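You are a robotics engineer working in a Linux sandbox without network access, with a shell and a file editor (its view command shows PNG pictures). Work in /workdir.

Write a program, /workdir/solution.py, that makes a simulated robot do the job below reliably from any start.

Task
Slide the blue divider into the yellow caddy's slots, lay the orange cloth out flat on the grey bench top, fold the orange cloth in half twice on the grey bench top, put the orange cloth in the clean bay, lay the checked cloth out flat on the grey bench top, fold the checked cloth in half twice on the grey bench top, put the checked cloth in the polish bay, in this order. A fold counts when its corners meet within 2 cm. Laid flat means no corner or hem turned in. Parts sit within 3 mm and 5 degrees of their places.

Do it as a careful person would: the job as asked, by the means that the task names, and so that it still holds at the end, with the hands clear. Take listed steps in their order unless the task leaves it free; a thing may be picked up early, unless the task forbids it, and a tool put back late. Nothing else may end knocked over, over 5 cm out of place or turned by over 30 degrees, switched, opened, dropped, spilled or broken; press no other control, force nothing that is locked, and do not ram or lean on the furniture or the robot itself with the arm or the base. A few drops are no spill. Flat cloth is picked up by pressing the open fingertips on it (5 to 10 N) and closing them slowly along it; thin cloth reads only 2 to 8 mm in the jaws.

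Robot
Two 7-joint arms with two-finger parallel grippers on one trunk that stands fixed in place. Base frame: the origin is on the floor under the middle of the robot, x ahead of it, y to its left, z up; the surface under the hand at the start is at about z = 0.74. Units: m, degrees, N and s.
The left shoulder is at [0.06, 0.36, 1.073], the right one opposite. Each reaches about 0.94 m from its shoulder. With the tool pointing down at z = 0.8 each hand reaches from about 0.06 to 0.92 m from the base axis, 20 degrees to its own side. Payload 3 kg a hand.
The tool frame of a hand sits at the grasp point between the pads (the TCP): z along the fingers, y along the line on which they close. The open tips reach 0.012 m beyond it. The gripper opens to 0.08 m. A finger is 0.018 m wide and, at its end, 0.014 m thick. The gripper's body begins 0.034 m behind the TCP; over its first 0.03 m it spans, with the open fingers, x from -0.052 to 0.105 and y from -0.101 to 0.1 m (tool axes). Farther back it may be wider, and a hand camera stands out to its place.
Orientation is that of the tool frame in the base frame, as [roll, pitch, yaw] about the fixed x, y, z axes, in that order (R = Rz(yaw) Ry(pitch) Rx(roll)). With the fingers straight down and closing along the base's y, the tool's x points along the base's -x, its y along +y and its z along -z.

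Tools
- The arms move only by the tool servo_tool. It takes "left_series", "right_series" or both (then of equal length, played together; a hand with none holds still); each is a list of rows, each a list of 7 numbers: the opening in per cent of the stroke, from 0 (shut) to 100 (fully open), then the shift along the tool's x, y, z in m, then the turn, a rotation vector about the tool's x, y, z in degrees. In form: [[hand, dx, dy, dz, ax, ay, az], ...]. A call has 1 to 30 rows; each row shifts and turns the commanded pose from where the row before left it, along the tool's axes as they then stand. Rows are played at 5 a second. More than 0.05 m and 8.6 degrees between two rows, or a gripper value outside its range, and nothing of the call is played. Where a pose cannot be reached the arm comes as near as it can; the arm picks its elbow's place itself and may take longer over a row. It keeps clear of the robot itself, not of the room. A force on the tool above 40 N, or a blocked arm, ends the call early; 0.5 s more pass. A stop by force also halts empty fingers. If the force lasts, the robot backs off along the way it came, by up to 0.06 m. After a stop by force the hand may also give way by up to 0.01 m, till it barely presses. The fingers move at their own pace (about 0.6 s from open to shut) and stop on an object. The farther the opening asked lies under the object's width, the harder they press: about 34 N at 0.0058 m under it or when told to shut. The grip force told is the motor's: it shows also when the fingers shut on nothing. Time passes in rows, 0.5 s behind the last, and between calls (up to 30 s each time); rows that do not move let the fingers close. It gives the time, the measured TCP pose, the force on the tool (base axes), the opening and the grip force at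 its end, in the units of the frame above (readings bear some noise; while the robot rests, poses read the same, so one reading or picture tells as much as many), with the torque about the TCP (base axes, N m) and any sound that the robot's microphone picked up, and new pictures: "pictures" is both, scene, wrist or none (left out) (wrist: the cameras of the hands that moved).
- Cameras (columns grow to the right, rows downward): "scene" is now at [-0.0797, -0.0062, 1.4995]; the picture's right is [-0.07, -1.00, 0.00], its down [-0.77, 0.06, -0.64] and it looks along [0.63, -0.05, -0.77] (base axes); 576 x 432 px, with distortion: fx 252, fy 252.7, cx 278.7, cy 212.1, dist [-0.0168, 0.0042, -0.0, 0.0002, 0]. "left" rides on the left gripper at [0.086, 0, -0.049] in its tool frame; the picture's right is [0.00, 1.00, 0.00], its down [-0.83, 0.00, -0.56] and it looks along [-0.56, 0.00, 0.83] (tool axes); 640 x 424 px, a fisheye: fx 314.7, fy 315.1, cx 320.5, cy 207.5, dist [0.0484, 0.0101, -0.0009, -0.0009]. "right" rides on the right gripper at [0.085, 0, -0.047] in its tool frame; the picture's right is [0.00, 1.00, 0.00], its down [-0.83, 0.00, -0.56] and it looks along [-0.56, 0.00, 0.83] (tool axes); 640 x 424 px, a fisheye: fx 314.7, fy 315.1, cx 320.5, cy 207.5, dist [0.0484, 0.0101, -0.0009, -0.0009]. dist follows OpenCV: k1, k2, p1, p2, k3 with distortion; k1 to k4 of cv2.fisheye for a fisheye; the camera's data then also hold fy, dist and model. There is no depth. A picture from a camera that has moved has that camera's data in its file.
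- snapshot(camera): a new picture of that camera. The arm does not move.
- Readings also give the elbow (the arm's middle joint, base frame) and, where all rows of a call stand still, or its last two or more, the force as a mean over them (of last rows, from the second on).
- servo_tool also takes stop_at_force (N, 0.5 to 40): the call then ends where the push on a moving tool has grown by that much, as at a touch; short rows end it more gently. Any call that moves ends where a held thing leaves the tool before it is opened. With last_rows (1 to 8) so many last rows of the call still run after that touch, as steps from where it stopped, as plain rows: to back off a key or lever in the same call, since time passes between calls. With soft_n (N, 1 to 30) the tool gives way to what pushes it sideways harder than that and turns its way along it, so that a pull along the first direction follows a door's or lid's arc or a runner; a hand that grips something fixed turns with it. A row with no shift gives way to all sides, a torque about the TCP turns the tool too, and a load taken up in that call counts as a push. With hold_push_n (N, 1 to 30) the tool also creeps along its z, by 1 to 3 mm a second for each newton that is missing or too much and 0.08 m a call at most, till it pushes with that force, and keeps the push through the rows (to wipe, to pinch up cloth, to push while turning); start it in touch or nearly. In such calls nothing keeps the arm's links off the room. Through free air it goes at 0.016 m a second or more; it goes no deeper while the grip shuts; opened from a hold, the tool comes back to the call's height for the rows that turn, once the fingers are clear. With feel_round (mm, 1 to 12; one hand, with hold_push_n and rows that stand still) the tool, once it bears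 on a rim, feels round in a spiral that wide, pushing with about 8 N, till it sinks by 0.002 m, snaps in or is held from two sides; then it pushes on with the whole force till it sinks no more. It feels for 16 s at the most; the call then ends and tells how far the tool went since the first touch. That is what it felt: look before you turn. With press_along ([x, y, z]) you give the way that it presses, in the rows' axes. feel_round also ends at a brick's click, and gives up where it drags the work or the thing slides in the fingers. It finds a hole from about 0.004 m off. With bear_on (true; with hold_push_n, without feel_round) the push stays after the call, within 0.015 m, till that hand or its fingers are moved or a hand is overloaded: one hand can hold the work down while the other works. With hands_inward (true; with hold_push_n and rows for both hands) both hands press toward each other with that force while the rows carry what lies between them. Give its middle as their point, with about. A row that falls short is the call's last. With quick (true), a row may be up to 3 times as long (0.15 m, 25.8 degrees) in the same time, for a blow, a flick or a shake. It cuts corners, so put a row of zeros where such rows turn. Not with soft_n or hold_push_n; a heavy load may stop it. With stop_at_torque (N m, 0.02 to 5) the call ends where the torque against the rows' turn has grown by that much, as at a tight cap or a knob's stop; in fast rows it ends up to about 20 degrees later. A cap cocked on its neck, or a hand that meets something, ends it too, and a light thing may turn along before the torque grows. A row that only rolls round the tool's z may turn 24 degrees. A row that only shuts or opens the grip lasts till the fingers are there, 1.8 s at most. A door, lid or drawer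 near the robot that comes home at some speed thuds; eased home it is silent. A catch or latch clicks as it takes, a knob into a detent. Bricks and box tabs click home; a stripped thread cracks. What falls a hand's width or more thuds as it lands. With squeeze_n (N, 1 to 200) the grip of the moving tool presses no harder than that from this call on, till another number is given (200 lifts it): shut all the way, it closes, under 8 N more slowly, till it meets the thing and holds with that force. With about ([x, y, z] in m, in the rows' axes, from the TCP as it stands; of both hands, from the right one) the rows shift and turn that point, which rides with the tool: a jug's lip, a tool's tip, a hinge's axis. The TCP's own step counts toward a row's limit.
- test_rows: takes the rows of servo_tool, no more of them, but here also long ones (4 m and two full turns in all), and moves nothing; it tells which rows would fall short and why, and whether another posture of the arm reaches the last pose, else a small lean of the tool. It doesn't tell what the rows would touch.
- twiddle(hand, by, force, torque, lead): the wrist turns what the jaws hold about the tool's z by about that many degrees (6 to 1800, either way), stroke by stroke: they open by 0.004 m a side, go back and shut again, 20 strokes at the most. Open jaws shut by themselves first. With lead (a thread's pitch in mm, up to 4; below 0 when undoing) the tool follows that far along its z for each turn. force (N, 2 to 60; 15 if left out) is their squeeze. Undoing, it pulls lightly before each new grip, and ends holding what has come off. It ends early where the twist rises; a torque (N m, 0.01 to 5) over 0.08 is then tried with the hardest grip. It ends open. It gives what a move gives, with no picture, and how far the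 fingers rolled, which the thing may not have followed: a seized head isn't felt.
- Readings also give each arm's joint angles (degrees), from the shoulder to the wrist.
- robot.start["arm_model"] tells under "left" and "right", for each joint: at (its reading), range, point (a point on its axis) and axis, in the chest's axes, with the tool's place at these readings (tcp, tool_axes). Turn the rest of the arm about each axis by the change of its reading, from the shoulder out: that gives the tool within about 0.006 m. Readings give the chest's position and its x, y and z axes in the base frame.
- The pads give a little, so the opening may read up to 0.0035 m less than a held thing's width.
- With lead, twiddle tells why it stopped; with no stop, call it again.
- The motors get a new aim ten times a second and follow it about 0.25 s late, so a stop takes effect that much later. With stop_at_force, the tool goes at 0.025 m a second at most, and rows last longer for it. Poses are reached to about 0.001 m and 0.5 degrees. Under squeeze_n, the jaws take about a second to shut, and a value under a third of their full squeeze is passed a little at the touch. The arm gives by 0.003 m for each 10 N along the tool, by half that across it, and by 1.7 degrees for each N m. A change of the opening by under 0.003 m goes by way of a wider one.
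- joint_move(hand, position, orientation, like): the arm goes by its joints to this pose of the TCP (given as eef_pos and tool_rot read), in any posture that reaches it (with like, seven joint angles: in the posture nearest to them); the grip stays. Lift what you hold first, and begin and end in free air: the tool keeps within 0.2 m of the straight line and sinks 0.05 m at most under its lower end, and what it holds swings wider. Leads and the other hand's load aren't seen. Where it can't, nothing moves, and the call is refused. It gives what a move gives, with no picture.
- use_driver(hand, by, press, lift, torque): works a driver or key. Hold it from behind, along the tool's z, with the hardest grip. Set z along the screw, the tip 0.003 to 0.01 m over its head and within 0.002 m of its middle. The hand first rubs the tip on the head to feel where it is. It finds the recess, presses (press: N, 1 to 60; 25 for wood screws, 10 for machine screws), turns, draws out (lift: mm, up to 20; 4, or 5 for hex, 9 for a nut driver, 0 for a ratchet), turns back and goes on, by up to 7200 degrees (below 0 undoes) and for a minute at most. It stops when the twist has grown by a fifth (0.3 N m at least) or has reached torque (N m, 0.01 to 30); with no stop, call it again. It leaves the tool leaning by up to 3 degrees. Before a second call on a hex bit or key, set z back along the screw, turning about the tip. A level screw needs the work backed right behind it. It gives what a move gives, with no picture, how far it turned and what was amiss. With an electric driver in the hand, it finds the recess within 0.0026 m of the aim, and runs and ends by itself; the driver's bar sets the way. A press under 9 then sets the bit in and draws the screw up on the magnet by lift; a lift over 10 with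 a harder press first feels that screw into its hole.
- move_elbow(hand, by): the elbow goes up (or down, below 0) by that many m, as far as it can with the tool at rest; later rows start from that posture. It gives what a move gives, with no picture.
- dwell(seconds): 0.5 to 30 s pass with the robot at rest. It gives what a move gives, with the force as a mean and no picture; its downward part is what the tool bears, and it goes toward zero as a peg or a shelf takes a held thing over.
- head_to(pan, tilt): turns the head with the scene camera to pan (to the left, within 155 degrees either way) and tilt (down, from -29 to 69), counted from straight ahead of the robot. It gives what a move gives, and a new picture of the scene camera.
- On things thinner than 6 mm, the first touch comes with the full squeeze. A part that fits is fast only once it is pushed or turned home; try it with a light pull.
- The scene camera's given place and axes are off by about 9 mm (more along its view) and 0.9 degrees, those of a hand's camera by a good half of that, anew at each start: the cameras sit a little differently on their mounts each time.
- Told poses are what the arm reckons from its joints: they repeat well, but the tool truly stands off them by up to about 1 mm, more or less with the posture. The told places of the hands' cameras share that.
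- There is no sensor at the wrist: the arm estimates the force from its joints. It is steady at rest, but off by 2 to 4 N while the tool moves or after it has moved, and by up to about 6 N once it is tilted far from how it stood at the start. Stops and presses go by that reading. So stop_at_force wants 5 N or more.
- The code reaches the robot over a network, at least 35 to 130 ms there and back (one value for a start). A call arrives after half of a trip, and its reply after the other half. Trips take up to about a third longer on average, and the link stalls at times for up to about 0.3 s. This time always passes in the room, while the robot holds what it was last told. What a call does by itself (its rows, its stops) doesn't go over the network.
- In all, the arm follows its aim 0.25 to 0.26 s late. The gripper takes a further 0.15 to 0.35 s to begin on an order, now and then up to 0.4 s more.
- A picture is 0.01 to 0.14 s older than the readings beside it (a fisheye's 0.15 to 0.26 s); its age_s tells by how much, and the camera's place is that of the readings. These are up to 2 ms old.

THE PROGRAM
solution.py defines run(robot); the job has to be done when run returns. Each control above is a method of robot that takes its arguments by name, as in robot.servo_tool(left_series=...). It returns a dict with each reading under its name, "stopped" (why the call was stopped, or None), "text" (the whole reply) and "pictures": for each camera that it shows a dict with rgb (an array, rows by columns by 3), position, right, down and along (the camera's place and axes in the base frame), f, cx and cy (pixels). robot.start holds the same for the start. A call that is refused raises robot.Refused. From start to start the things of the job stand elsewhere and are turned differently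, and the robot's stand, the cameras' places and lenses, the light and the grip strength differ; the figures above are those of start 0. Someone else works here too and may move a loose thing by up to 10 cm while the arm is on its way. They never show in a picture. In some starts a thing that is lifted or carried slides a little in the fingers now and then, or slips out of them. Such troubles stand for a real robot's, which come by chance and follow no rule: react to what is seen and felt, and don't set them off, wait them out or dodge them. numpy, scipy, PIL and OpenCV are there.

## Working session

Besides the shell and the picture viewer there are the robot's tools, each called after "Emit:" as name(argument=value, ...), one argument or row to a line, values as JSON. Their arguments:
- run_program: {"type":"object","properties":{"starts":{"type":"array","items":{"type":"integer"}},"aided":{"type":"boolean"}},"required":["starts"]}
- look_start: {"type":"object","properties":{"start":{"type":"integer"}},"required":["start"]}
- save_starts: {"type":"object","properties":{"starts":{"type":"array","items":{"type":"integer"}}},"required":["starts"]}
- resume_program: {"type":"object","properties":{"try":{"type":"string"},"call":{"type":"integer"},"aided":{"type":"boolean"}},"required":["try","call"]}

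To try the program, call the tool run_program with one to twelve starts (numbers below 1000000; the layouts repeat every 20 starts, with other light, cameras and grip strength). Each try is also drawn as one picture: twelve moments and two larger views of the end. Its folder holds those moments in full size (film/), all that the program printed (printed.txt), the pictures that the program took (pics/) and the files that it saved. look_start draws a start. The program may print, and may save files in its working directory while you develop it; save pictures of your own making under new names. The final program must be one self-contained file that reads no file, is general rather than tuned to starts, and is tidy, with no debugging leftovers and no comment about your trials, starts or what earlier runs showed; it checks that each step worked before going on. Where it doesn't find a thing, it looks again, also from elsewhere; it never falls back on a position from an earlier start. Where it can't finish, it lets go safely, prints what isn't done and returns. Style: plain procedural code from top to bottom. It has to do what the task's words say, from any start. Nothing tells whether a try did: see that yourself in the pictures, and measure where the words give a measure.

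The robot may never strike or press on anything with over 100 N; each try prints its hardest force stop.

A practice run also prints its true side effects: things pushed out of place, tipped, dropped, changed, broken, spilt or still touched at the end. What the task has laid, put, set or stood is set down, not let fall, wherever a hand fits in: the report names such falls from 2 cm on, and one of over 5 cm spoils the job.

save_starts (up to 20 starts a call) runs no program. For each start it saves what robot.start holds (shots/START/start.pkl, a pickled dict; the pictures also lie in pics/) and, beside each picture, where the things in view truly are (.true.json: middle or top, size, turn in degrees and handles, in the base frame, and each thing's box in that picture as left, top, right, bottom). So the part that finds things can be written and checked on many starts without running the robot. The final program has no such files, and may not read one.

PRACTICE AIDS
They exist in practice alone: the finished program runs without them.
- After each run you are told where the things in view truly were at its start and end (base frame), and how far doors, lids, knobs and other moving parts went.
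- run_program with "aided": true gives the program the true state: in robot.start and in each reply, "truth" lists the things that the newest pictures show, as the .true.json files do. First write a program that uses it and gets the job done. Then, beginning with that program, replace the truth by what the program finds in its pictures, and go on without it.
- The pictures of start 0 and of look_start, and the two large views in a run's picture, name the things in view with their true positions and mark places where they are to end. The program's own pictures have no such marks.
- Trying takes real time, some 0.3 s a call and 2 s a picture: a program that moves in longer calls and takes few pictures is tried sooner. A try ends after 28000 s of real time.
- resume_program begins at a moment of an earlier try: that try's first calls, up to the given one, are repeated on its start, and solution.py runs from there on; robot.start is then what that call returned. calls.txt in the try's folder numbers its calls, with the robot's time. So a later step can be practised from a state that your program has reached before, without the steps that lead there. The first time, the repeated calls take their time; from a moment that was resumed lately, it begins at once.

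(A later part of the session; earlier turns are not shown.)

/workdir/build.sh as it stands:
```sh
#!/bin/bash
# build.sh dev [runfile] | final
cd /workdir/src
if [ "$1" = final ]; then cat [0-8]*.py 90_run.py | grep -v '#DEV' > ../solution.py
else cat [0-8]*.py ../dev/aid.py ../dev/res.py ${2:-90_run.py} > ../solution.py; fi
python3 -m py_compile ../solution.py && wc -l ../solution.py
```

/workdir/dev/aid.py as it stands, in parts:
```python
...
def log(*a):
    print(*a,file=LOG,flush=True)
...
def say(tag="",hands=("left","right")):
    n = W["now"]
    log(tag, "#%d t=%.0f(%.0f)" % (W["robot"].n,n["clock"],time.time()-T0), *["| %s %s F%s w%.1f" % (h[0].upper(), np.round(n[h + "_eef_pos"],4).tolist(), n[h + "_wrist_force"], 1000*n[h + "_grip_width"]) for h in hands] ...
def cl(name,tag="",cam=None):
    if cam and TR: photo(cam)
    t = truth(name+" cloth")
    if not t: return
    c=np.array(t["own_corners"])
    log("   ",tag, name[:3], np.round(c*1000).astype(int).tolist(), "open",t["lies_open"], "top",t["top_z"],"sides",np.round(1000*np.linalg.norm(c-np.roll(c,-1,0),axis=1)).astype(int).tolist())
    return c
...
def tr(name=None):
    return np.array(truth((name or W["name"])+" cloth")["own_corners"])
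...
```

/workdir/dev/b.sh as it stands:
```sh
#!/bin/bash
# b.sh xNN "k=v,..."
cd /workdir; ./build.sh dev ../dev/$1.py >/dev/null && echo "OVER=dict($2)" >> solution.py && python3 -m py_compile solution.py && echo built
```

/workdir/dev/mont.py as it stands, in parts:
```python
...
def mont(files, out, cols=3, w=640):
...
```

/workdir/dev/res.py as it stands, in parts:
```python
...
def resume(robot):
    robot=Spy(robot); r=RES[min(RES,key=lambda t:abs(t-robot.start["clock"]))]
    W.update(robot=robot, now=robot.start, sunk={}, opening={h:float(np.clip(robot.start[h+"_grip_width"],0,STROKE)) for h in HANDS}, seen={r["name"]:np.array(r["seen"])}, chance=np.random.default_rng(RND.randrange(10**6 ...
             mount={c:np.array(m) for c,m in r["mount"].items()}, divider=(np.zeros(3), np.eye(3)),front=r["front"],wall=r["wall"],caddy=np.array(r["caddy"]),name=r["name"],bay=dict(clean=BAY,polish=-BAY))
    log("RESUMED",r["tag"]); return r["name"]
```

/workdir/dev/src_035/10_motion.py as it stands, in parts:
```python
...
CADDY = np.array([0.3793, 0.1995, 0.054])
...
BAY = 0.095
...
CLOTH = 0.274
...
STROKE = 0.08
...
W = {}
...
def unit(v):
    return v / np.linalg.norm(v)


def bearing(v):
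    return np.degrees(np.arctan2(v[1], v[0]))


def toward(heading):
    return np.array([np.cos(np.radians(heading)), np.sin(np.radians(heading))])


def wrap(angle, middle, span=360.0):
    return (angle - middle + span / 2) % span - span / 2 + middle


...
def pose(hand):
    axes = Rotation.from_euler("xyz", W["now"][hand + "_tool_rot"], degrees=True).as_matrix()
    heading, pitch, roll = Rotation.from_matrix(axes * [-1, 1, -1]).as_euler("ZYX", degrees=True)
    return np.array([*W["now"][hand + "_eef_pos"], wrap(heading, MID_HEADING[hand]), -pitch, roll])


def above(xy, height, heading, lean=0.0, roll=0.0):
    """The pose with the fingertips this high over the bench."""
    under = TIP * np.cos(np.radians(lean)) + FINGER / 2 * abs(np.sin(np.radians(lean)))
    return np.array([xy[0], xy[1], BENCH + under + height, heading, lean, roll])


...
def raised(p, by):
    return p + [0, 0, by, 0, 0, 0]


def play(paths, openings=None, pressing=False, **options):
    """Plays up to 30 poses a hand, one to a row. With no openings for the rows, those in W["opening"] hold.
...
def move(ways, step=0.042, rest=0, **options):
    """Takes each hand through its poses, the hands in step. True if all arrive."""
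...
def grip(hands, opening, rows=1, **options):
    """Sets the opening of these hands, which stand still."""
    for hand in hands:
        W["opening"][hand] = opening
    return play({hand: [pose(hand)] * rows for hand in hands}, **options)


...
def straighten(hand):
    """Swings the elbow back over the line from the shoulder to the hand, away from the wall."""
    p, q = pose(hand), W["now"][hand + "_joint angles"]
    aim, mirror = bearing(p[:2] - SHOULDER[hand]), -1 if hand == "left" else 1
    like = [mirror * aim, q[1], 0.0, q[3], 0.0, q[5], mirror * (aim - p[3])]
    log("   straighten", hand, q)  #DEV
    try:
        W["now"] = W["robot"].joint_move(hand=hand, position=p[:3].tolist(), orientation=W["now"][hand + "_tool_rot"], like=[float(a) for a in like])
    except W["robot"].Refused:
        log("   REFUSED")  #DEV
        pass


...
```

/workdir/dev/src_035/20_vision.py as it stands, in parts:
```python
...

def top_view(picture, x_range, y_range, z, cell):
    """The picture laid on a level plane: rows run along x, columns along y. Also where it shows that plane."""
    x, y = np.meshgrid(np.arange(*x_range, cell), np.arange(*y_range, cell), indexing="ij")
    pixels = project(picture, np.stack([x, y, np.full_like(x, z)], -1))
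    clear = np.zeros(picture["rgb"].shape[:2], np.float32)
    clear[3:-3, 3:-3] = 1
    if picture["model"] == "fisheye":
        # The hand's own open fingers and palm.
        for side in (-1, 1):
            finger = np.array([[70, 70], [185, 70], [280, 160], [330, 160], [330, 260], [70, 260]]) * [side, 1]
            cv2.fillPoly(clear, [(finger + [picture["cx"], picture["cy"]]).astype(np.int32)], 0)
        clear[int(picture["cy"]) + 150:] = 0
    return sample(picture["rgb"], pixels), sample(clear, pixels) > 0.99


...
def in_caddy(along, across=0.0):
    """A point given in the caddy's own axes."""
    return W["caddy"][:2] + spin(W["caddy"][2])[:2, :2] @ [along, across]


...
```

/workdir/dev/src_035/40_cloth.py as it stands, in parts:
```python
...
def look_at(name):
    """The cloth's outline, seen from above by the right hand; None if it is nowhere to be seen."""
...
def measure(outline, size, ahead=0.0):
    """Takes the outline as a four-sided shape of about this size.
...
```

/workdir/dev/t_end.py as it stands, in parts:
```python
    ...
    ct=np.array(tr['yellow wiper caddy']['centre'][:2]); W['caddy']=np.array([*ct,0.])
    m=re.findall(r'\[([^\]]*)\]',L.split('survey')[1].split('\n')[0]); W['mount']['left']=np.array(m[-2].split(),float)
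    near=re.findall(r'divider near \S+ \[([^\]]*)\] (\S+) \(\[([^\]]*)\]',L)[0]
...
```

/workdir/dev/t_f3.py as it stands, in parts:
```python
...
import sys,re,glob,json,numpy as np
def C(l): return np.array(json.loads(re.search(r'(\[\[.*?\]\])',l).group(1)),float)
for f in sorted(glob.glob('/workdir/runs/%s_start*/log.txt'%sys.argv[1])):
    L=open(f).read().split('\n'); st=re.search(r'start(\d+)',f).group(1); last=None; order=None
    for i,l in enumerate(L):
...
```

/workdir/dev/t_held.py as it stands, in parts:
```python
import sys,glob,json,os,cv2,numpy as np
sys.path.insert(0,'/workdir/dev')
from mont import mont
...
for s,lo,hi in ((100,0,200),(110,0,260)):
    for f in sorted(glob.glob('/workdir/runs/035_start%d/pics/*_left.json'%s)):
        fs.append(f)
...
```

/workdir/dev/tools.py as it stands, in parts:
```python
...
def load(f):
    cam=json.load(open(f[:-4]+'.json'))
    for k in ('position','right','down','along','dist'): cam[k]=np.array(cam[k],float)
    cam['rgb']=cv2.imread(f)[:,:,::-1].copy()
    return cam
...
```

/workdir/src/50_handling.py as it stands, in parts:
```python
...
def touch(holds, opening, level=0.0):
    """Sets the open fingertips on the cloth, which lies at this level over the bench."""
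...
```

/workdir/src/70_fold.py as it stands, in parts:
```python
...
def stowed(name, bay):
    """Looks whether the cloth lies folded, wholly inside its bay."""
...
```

```bash
cd /workdir; ls runs/045_start115/film | tr '\n' ' '; cd dev; python3 -c "
from mont import mont
import glob
f=sorted(glob.glob('/workdir/runs/045_start115/film/*.png'))
p=sorted(glob.glob('/workdir/runs/045_start115/pics/*.png'))
print([x[-14:] for x in p[-8:]])
mont(f[7:10]+f[-1:]+p[-8:-7]+p[-3:-2],'/workdir/view/m.png',3,530)"; sed -n 84,104p ../runs/045_start115/calls.txt | tr '\n' ';'
```

```text
00_0s.png 01_20s.png 02_34s.png 03_54s.png 04_71s.png 05_93s.png 06_106s.png 07_129s.png 08_156s.png 09_186s.png 10_209s.png 11_242s.png ['s/131_left.png', 's/133_left.png', 's/139_left.png', '/141_right.png', '/144_right.png', 's/146_left.png', 's/148_left.png', 's/154_left.png']
84 168.6 s servo_tool;85 169.8 s servo_tool;86 171.0 s servo_tool;87 174.2 s servo_tool;88 174.2 s snapshot;89 176.3 s servo_tool;90 176.4 s snapshot;91 179.8 s servo_tool;92 179.9 s snapshot;93 182.5 s servo_tool;94 182.6 s snapshot;95 186.1 s servo_tool;96 189.2 s servo_tool;97 190.3 s servo_tool;98 193.4 s servo_tool;99 193.4 s snapshot;100 197.4 s servo_tool;101 197.5 s snapshot;102 199.1 s servo_tool;103 199.2 s snapshot;104 202.9 s servo_tool;
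```

View /workdir/view/m.png

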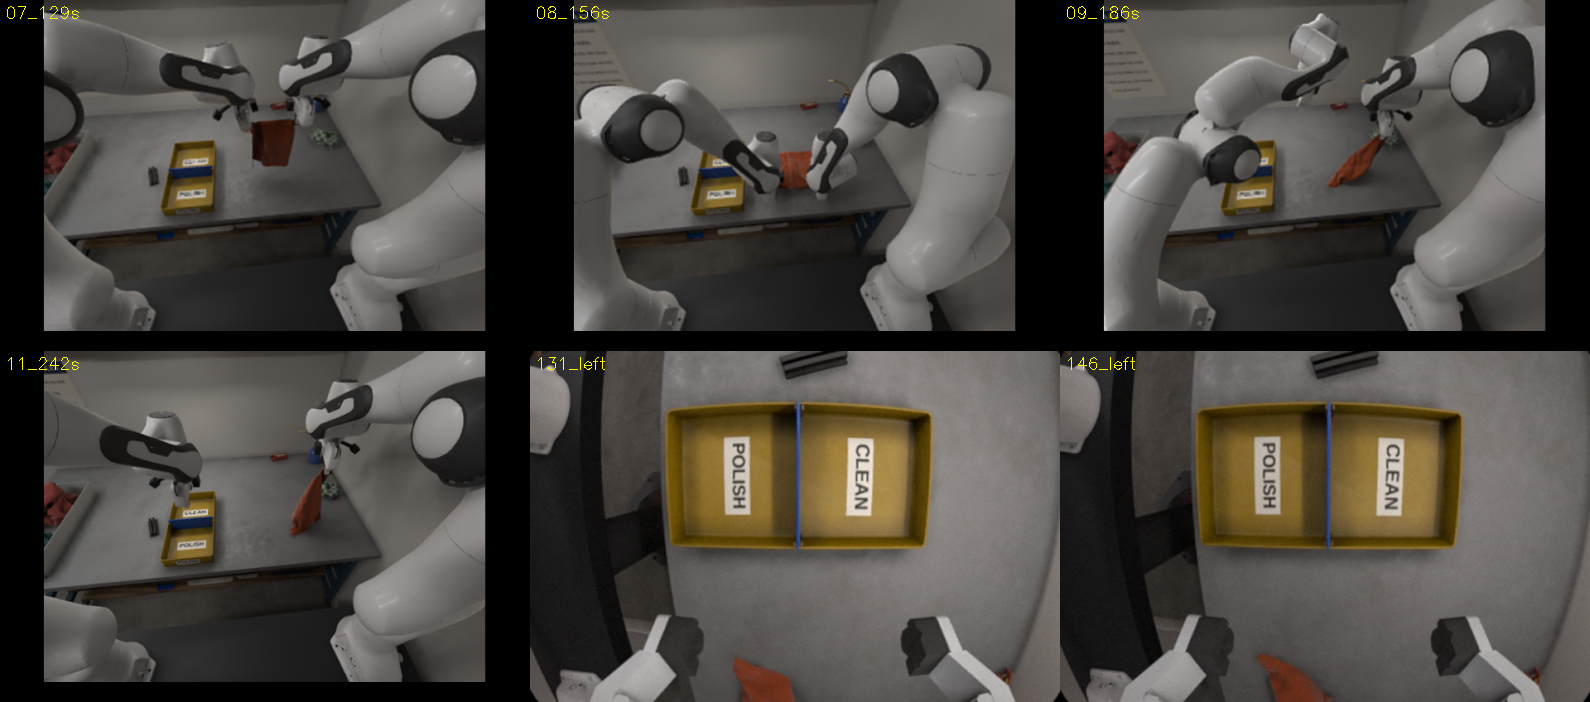

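```bash
cd /workdir; cat > dev/t_stow.py <<'E'
# crops of the stowed cloth: python3 t_stow.py RUN
import sys,re,glob,json,os,numpy as np,cv2
sys.path.insert(0,'/workdir/dev')
G={}; src=open('/workdir/src/10_motion.py').read()+open('/workdir/src/20_vision.py').read(); exec(src,G)
ims=[]
for f in sorted(glob.glob('/workdir/runs/%s_start*/log.txt'%sys.argv[1])):
    d=os.path.dirname(f); L=open(f).read().split('\n'); st=re.search(r'start(\d+)',f).group(1)
    m=[l for l in L if l.startswith('survey')]
    mount=np.array(re.findall(r'\[([^\]]*)\]',m[0])[-2].split(),float) if m else np.zeros(6)
    G['W']['mount']={'left':mount}
    for i,l in enumerate(L):
        if l.startswith('in bay'):
            pos=np.array(json.loads(re.search(r'L (\[.*?\])',l).group(1))); n=int(re.search(r'#(\d+)',l).group(1))
            k=[j for j in range(i,min(i+6,len(L))) if L[j].strip().startswith('stowed')]
            if not k: continue
            c=np.array(json.loads(re.search(r'(\[\[.*?\]\])',L[k[0]]).group(1)))/1000
            best=None
            for j in sorted(glob.glob(d+'/pics/*_left.json')):
                p=json.load(open(j))
                if abs(p['position'][2]-1.05)<0.004 and int(os.path.basename(j)[:3])>=n and abs(p['position'][0]-pos[0])<0.06: best=(j,p); break
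            if not best: continue
            j,p=best; p={k_:np.array(v) if isinstance(v,list) else v for k_,v in p.items()}; p['name']='left'; p['rgb']=cv2.imread(j[:-5]+'.png')
            x,y=p['position'][:2]; v,_=G['top_view'](p,(x-0.11,x+0.11),(y-0.11,y+0.11),0.75,0.00055)
            v=np.clip(v*(150/np.percentile(v,70)),0,255).astype(np.uint8)
            for q,t in zip(c,'0123'): cv2.circle(v,(int((q[1]-y+0.11)/0.00055),int((q[0]-x+0.11)/0.00055)),3,(255,255,0),1)
            v=v[::-1,::-1].copy(); cv2.putText(v,st+' '+L[k[0]+1].split()[-1],(5,18),0,0.6,(255,255,255),2); ims.append(v[:400,:400])
while len(ims)%4: ims.append(ims[0]*0)
cv2.imwrite('/workdir/view/m.png',np.vstack([np.hstack(ims[i:i+4]) for i in range(0,len(ims),4)])); print(len(ims))
E
python3 dev/t_stow.py 045; grep -h -E "^    hang" runs/045_start*/log.txt | grep -v "open 0.0[0-9] top 0.90[0-7] xx" | awk 'NR>0' | cut -c1-140 | head -0
```

```text
16
```

View /workdir/view/m.png

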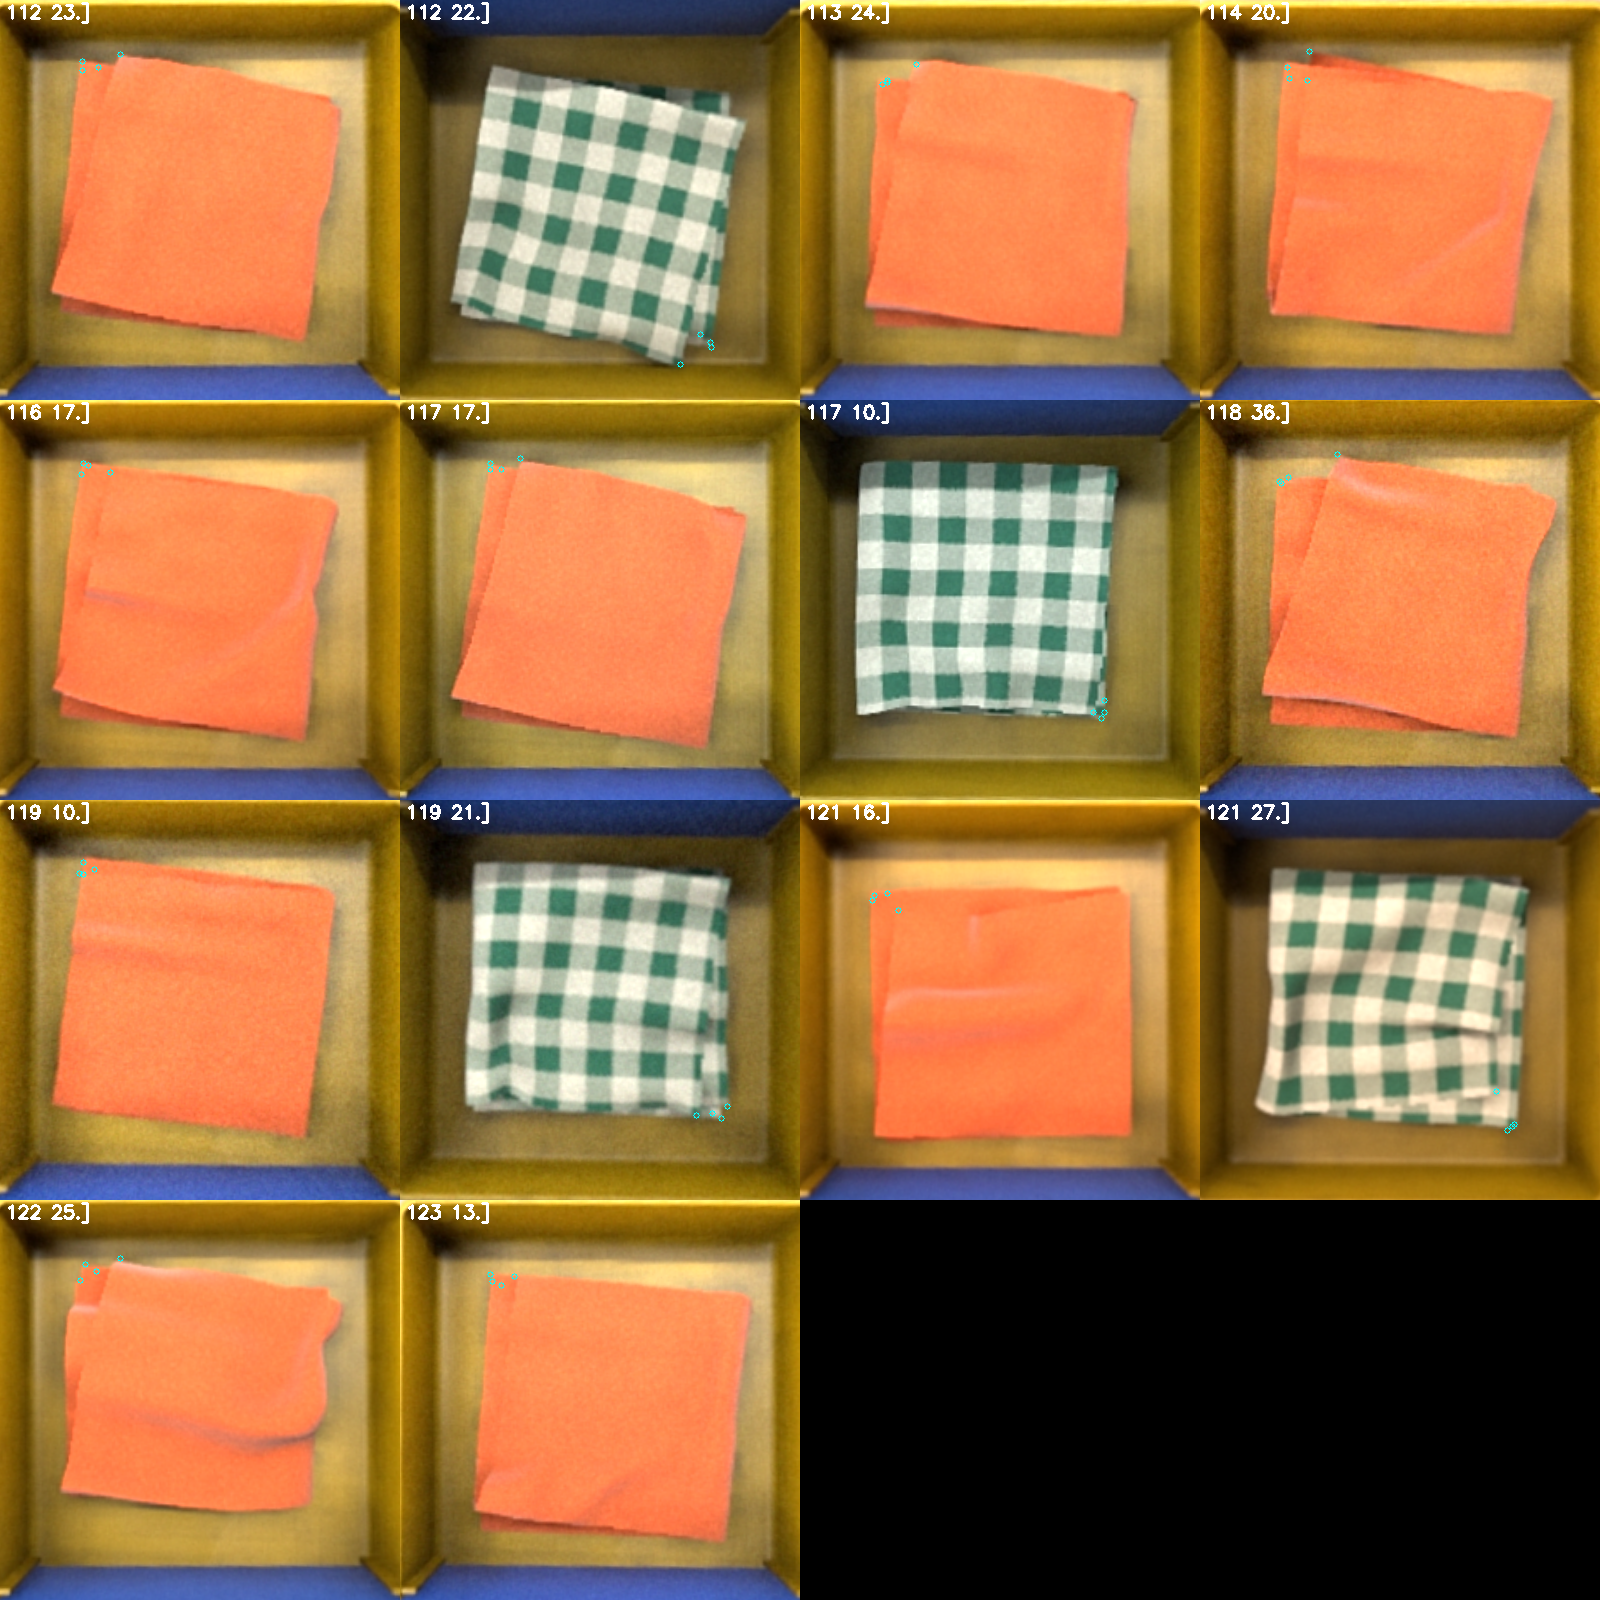

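```bash
cd /workdir; cat > dev/t_f4.py <<'E'
import sys,re,glob,json,numpy as np
def C(l): return np.array(json.loads(re.search(r'(\[\[.*?\]\])',l).group(1)),float)
for f in sorted(glob.glob('/workdir/runs/%s_start*/log.txt'%sys.argv[1])):
    L=open(f).read().split('\n'); st=re.search(r'start(\d+)',f).group(1); last=None; order=None; out=''
    for i,l in enumerate(L):
        if l.strip().startswith('seen'): last=C(l)
        if l.startswith('FOLDED') and 'PAIRS [' in l:
            p=[float(x) for x in re.search(r'PAIRS \[(.*)\]',l).group(1).split()]
            if p[5]>200:
                c=last; far=np.argsort(-c[:,0])[:2]; near=np.argsort(-c[:,0])[2:]
                top=lambda ix:ix[np.argsort(-c[ix,2])]
                far,near=top(far),top(near); order=[near[0],near[1],far[1],far[0]]
            else:
                c=last[order]; out+=' fold u '+' '.join('%+3.0f'%x for x in -(c[:,0]-c[1:3,0].mean()))
        if l.strip().startswith('hang') and order is not None:
            c=C(l)[order]; p=1000*np.array(json.loads(re.search(r'L (\[.*?\])',L[i-1]).group(1))); w=re.search(r' w([\d.]+)',L[i-1]).group(1)
            if L[i-1].startswith('hoisted'):
                d=np.linalg.norm(c-p,axis=1); out='%s %s hang2 w%s dz '%(st,l.split()[1],w)+' '.join('%3.0f'%x for x in p[2]-c[:,2])
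            else:
                s=1 if 'ora' in l else -1; d=c-p
                out+=' | w%s hang(side,back,down) '%w+' '.join('(%2.0f,%3.0f,%3.0f)'%(s*x[0],s*x[1],-x[2]) for x in d)
        if l.strip().startswith('stowed') and order is not None:
            c=C(l)[order]; s=1 if 'ora' in l else -1
            print(out,'| end u',' '.join('%+3.0f'%x for x in s*(c[:,1]-c[1:3,1].mean())))
E
python3 dev/t_f4.py 045
```

```text
112 ora hang2 w4.4 dz 121 129 126 119 fold u  -6  +2  -2 -10 | w3.7 hang(side,back,down) (55, 24,112) (52, -5,136) (46, -8,138) (51,-13,130) | end u -21  +0  +0  -9
112 che hang2 w4.4 dz 120 124 126 111 fold u  -2  -0  -0 -13 fold u  -3  +1  -1 -13 | w3.7 hang(side,back,down) (77, 19,107) (58,  7,135) (53,  7,136) (50,-12,134) | end u -16  +0  -0  -6
113 ora hang2 w4.6 dz 117 127 127 113 fold u  -4  +2  -2 -16 | w3.4 hang(side,back,down) (60, 19,109) (45, 17,132) (47, 17,131) (44, -6,135) | end u -18  +2  -2  -2
114 ora hang2 w3.7 dz 121 129 128 122 fold u  -2  +2  -2  -4 | w3.0 hang(side,back,down) (45,  7,118) (54, 11,132) (47,  7,133) (62, -5,124) | end u -10  +0  -0 -12
116 ora hang2 w4.6 dz 122 130 130 126 fold u  -4  +0  -0  -8 | w3.0 hang(side,back,down) (41,  9,119) (50,  1,136) (45, -2,138) (45,-14,136) | end u -16  -0  +0  -4
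117 ora hang2 w4.2 dz 120 124 126 117 fold u  -2  -0  +0 -12 | w3.4 hang(side,back,down) (53, 28,113) (56,  8,130) (52,  4,133) (51,-10,128) | end u -16  +0  +0  -6
117 che hang2 w3.9 dz 114 128 127 108 fold u  -8  +0  -0 -22 | w3.1 hang(side,back,down) (40,  1,128) (38, -0,136) (28, -6,138) (37, -4,136) | end u  -6  -0  -0  -2
118 ora hang2 w4.0 dz 127 124 117 125 fold u  +6  +6  -6  +4 fold u  +6  +5  -5  +5 | w3.2 hang(side,back,down) (43, 11,136) (61,  2,102) (45, -4,136) (46, -1,136) | end u +18 -14 +14 +18
119 ora hang2 w4.2 dz 123 130 132 123 fold u  -2  +0  -0 -12 | w3.9 hang(side,back,down) (48, 17,134) (55,  8,136) (47,  2,141) (49,-12,133) | end u  -1  -1  +1  -7
119 che hang2 w4.0 dz 122 130 126 115 fold u  -2  +2  -2 -10 | w3.4 hang(side,back,down) (41, 19,119) (39, 16,139) (44, 18,136) (39, -7,136) | end u -16  +2  -2  -6
121 ora hang2 w4.1 dz 122 128 127 118 fold u  -4  -0  -0 -12 | w3.6 hang(side,back,down) (26, 15,125) (35, 13,140) (33,-12,140) (35, -9,136) | end u -14  -0  +0  -8
121 che hang2 w3.8 dz 121 127 129 125 fold u  -2  +1  -1  -5 fold u  -4  +1  -1  -6 | w2.9 hang(side,back,down) (29, 26,119) (48, 15,133) (42,  2,137) (45,-19,134) | end u -10  -0  +0  -4
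122 ora hang2 w4.0 dz 123 129 129 122 fold u  +1  +2  -2  -8 | w2.9 hang(side,back,down) (52,  4,108) (40, 12,136) (45, 11,136) (38,  7,132) | end u -20  +2  -2  -8
123 ora hang2 w4.0 dz 122 128 126 116 fold u  -2  +3  -3 -11 | w3.2 hang(side,back,down) (44, 10,121) (46, -5,137) (41, -7,137) (36,-31,133) | end u -12  +0  -0  -6
```

```bash
cd /workdir; tail -5 runs/044_start111/calls.txt; cat > dev/x27.py <<'E'
def attempt(name,depth=0.03,along=0.043,press=0.003,roll=1.5,opening=0.036,rise=0.0,full=True,stride=0.005):
    corners=measure(look_at(name),np.full(2,CLOTH/2))[0]; log("TRY",OVER,np.round(corners,4).tolist())
    t=tr(name); order=[0,3,2,1]
    inward=unit(corners[3]-corners[0]); heading=wrap(bearing(inward)-90,-90,180)
    spot=corners[0]+along*unit(corners[1]-corners[0])+(depth-opening/2)*inward
    touch({"left":(spot,heading,0.0,roll*toward(heading+90)@inward)},opening); p=pose("left"); cl(name,"touch","left")
    gaps=[opening,*np.linspace(opening,0,int(opening/stride)+2),0,0]
    creep=[np.array([*(inward*(opening-g)/2),-press-0.0002*(i%2)+(rise+press)*(rise>0)*np.clip((0.016-g)/0.008,0,1),0,0,0]) for i,g in enumerate([opening,*gaps[:-1]])]
    play({"left":[p+s for s in creep]},gaps,True,squeeze_n=30); say("pinch",["left"]); cl(name,"edge","left")
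    middle=BAY; along_,sense,length,start=middle+0.016+(0.043-along),-1,0.12,pose("left")
    def over(across,height): return above(in_caddy(along_,sense*across),height,W["caddy"][2]-180)
    peel=[above(start[:2]+part*length*inward,height,start[3]) for part,height in ((0.3,0.65*length),(0.7,length+0.02))]
    move({"left":peel},step=0.02,rest=1)
    move({"left":[raised(pose("left"),0.08),over(-0.165,length+0.10),over(-0.165,length+0.038)]},step=0.03,rest=2)
    say("over bay",["left"]); c=cl(name,"hang","left"); log("DOWN",np.round(1000*(pose("left")[2]-c[:,2])))
    if not full: return
    arc=[over(-0.098+(length-0.018)*np.sin(a),CADDY[2]+(length-0.018)*np.cos(a)) for a in (0,0.4,0.8,1.2)]
    move({"left":[*arc,over(length-0.095,0.04),over(length-0.066,0.016)]},step=0.015); say("in bay",["left"]); cl(name,"before","left")
    grip(["left"],0.035); move({"left":raised(pose("left"),0.10)},step=0.02)
    stowed(name,"clean")
def run(robot):
    name=resume(robot); W["opening"].update(left=STROKE,right=STROKE); W["seen"][name]=np.array([0.46,-0.055])
    attempt(name,**OVER)
E
dev/b.sh x27 "depth=0.023"
```

```text
129 266.6 s servo_tool
130 267.8 s servo_tool
131 268.9 s servo_tool
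132 271.9 s servo_tool
133 272.0 s snapshot
built
```

Emit:
resume_program(
  try="044_start111",
  call=135,
  aided=true,
)

```text
refused: call: 1 to 133 in that try
```

```bash
cd /workdir; cut -c1-200 runs/046_start111/log.txt
```

```text
cut: runs/046_start111/log.txt: No such file or directory
```

```bash
cd /workdir; ls; ls dev | tr '\n' ' '; wc -l src/*.py
```

```text
__pycache__
build.sh
dev
pics
runs
shots
solution.py
src
start0
view
aid.py b.sh base.py e1.py e2.py e3.py e4.py fake.py fake2.py fake3.py fake4.py hm.sh lint.py mkres.py mont.py old2_40_cloth.py old3_40_cloth.py old4_40_cloth.py old5_40_cloth.py old6_40_cloth.py old7_40_cloth.py old_30_divider.py old_40_cloth.py pa.sh pb.sh pm.py res.py sl.sh sr.sh src_035 t_cal.py t_col.py t_div.py t_div2.py t_dv.py t_end.py t_f1.py t_f2.py t_f3.py t_f4.py t_fl2.py t_flat.py t_fold.py t_g.py t_geo.py t_grid.py t_held.py t_hem.py t_kind.py t_lab.py t_line.py t_low.py t_off.py t_pair.py t_pick.py t_res.py t_rounds.py t_short.py t_sing.py t_stop.py t_stop2.py t_stow.py t_tips.py t_tops.py t_var.py t_zoom.py tools.py vis.py x10.py x11.py x12.py x13.py x14.py x15.py x16.py x17.py x18.py x19.py x20.py x21.py x22.py x23.py x24.py x25.py x26.py x27.py x7.py x8.py x9.py   181 src/10_motion.py
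  322 src/20_vision.py
  145 src/30_divider.py
  134 src/40_cloth.py
  137 src/50_handling.py
  202 src/60_flat.py
  199 src/70_fold.py
   28 src/90_run.py
 1348 total
```

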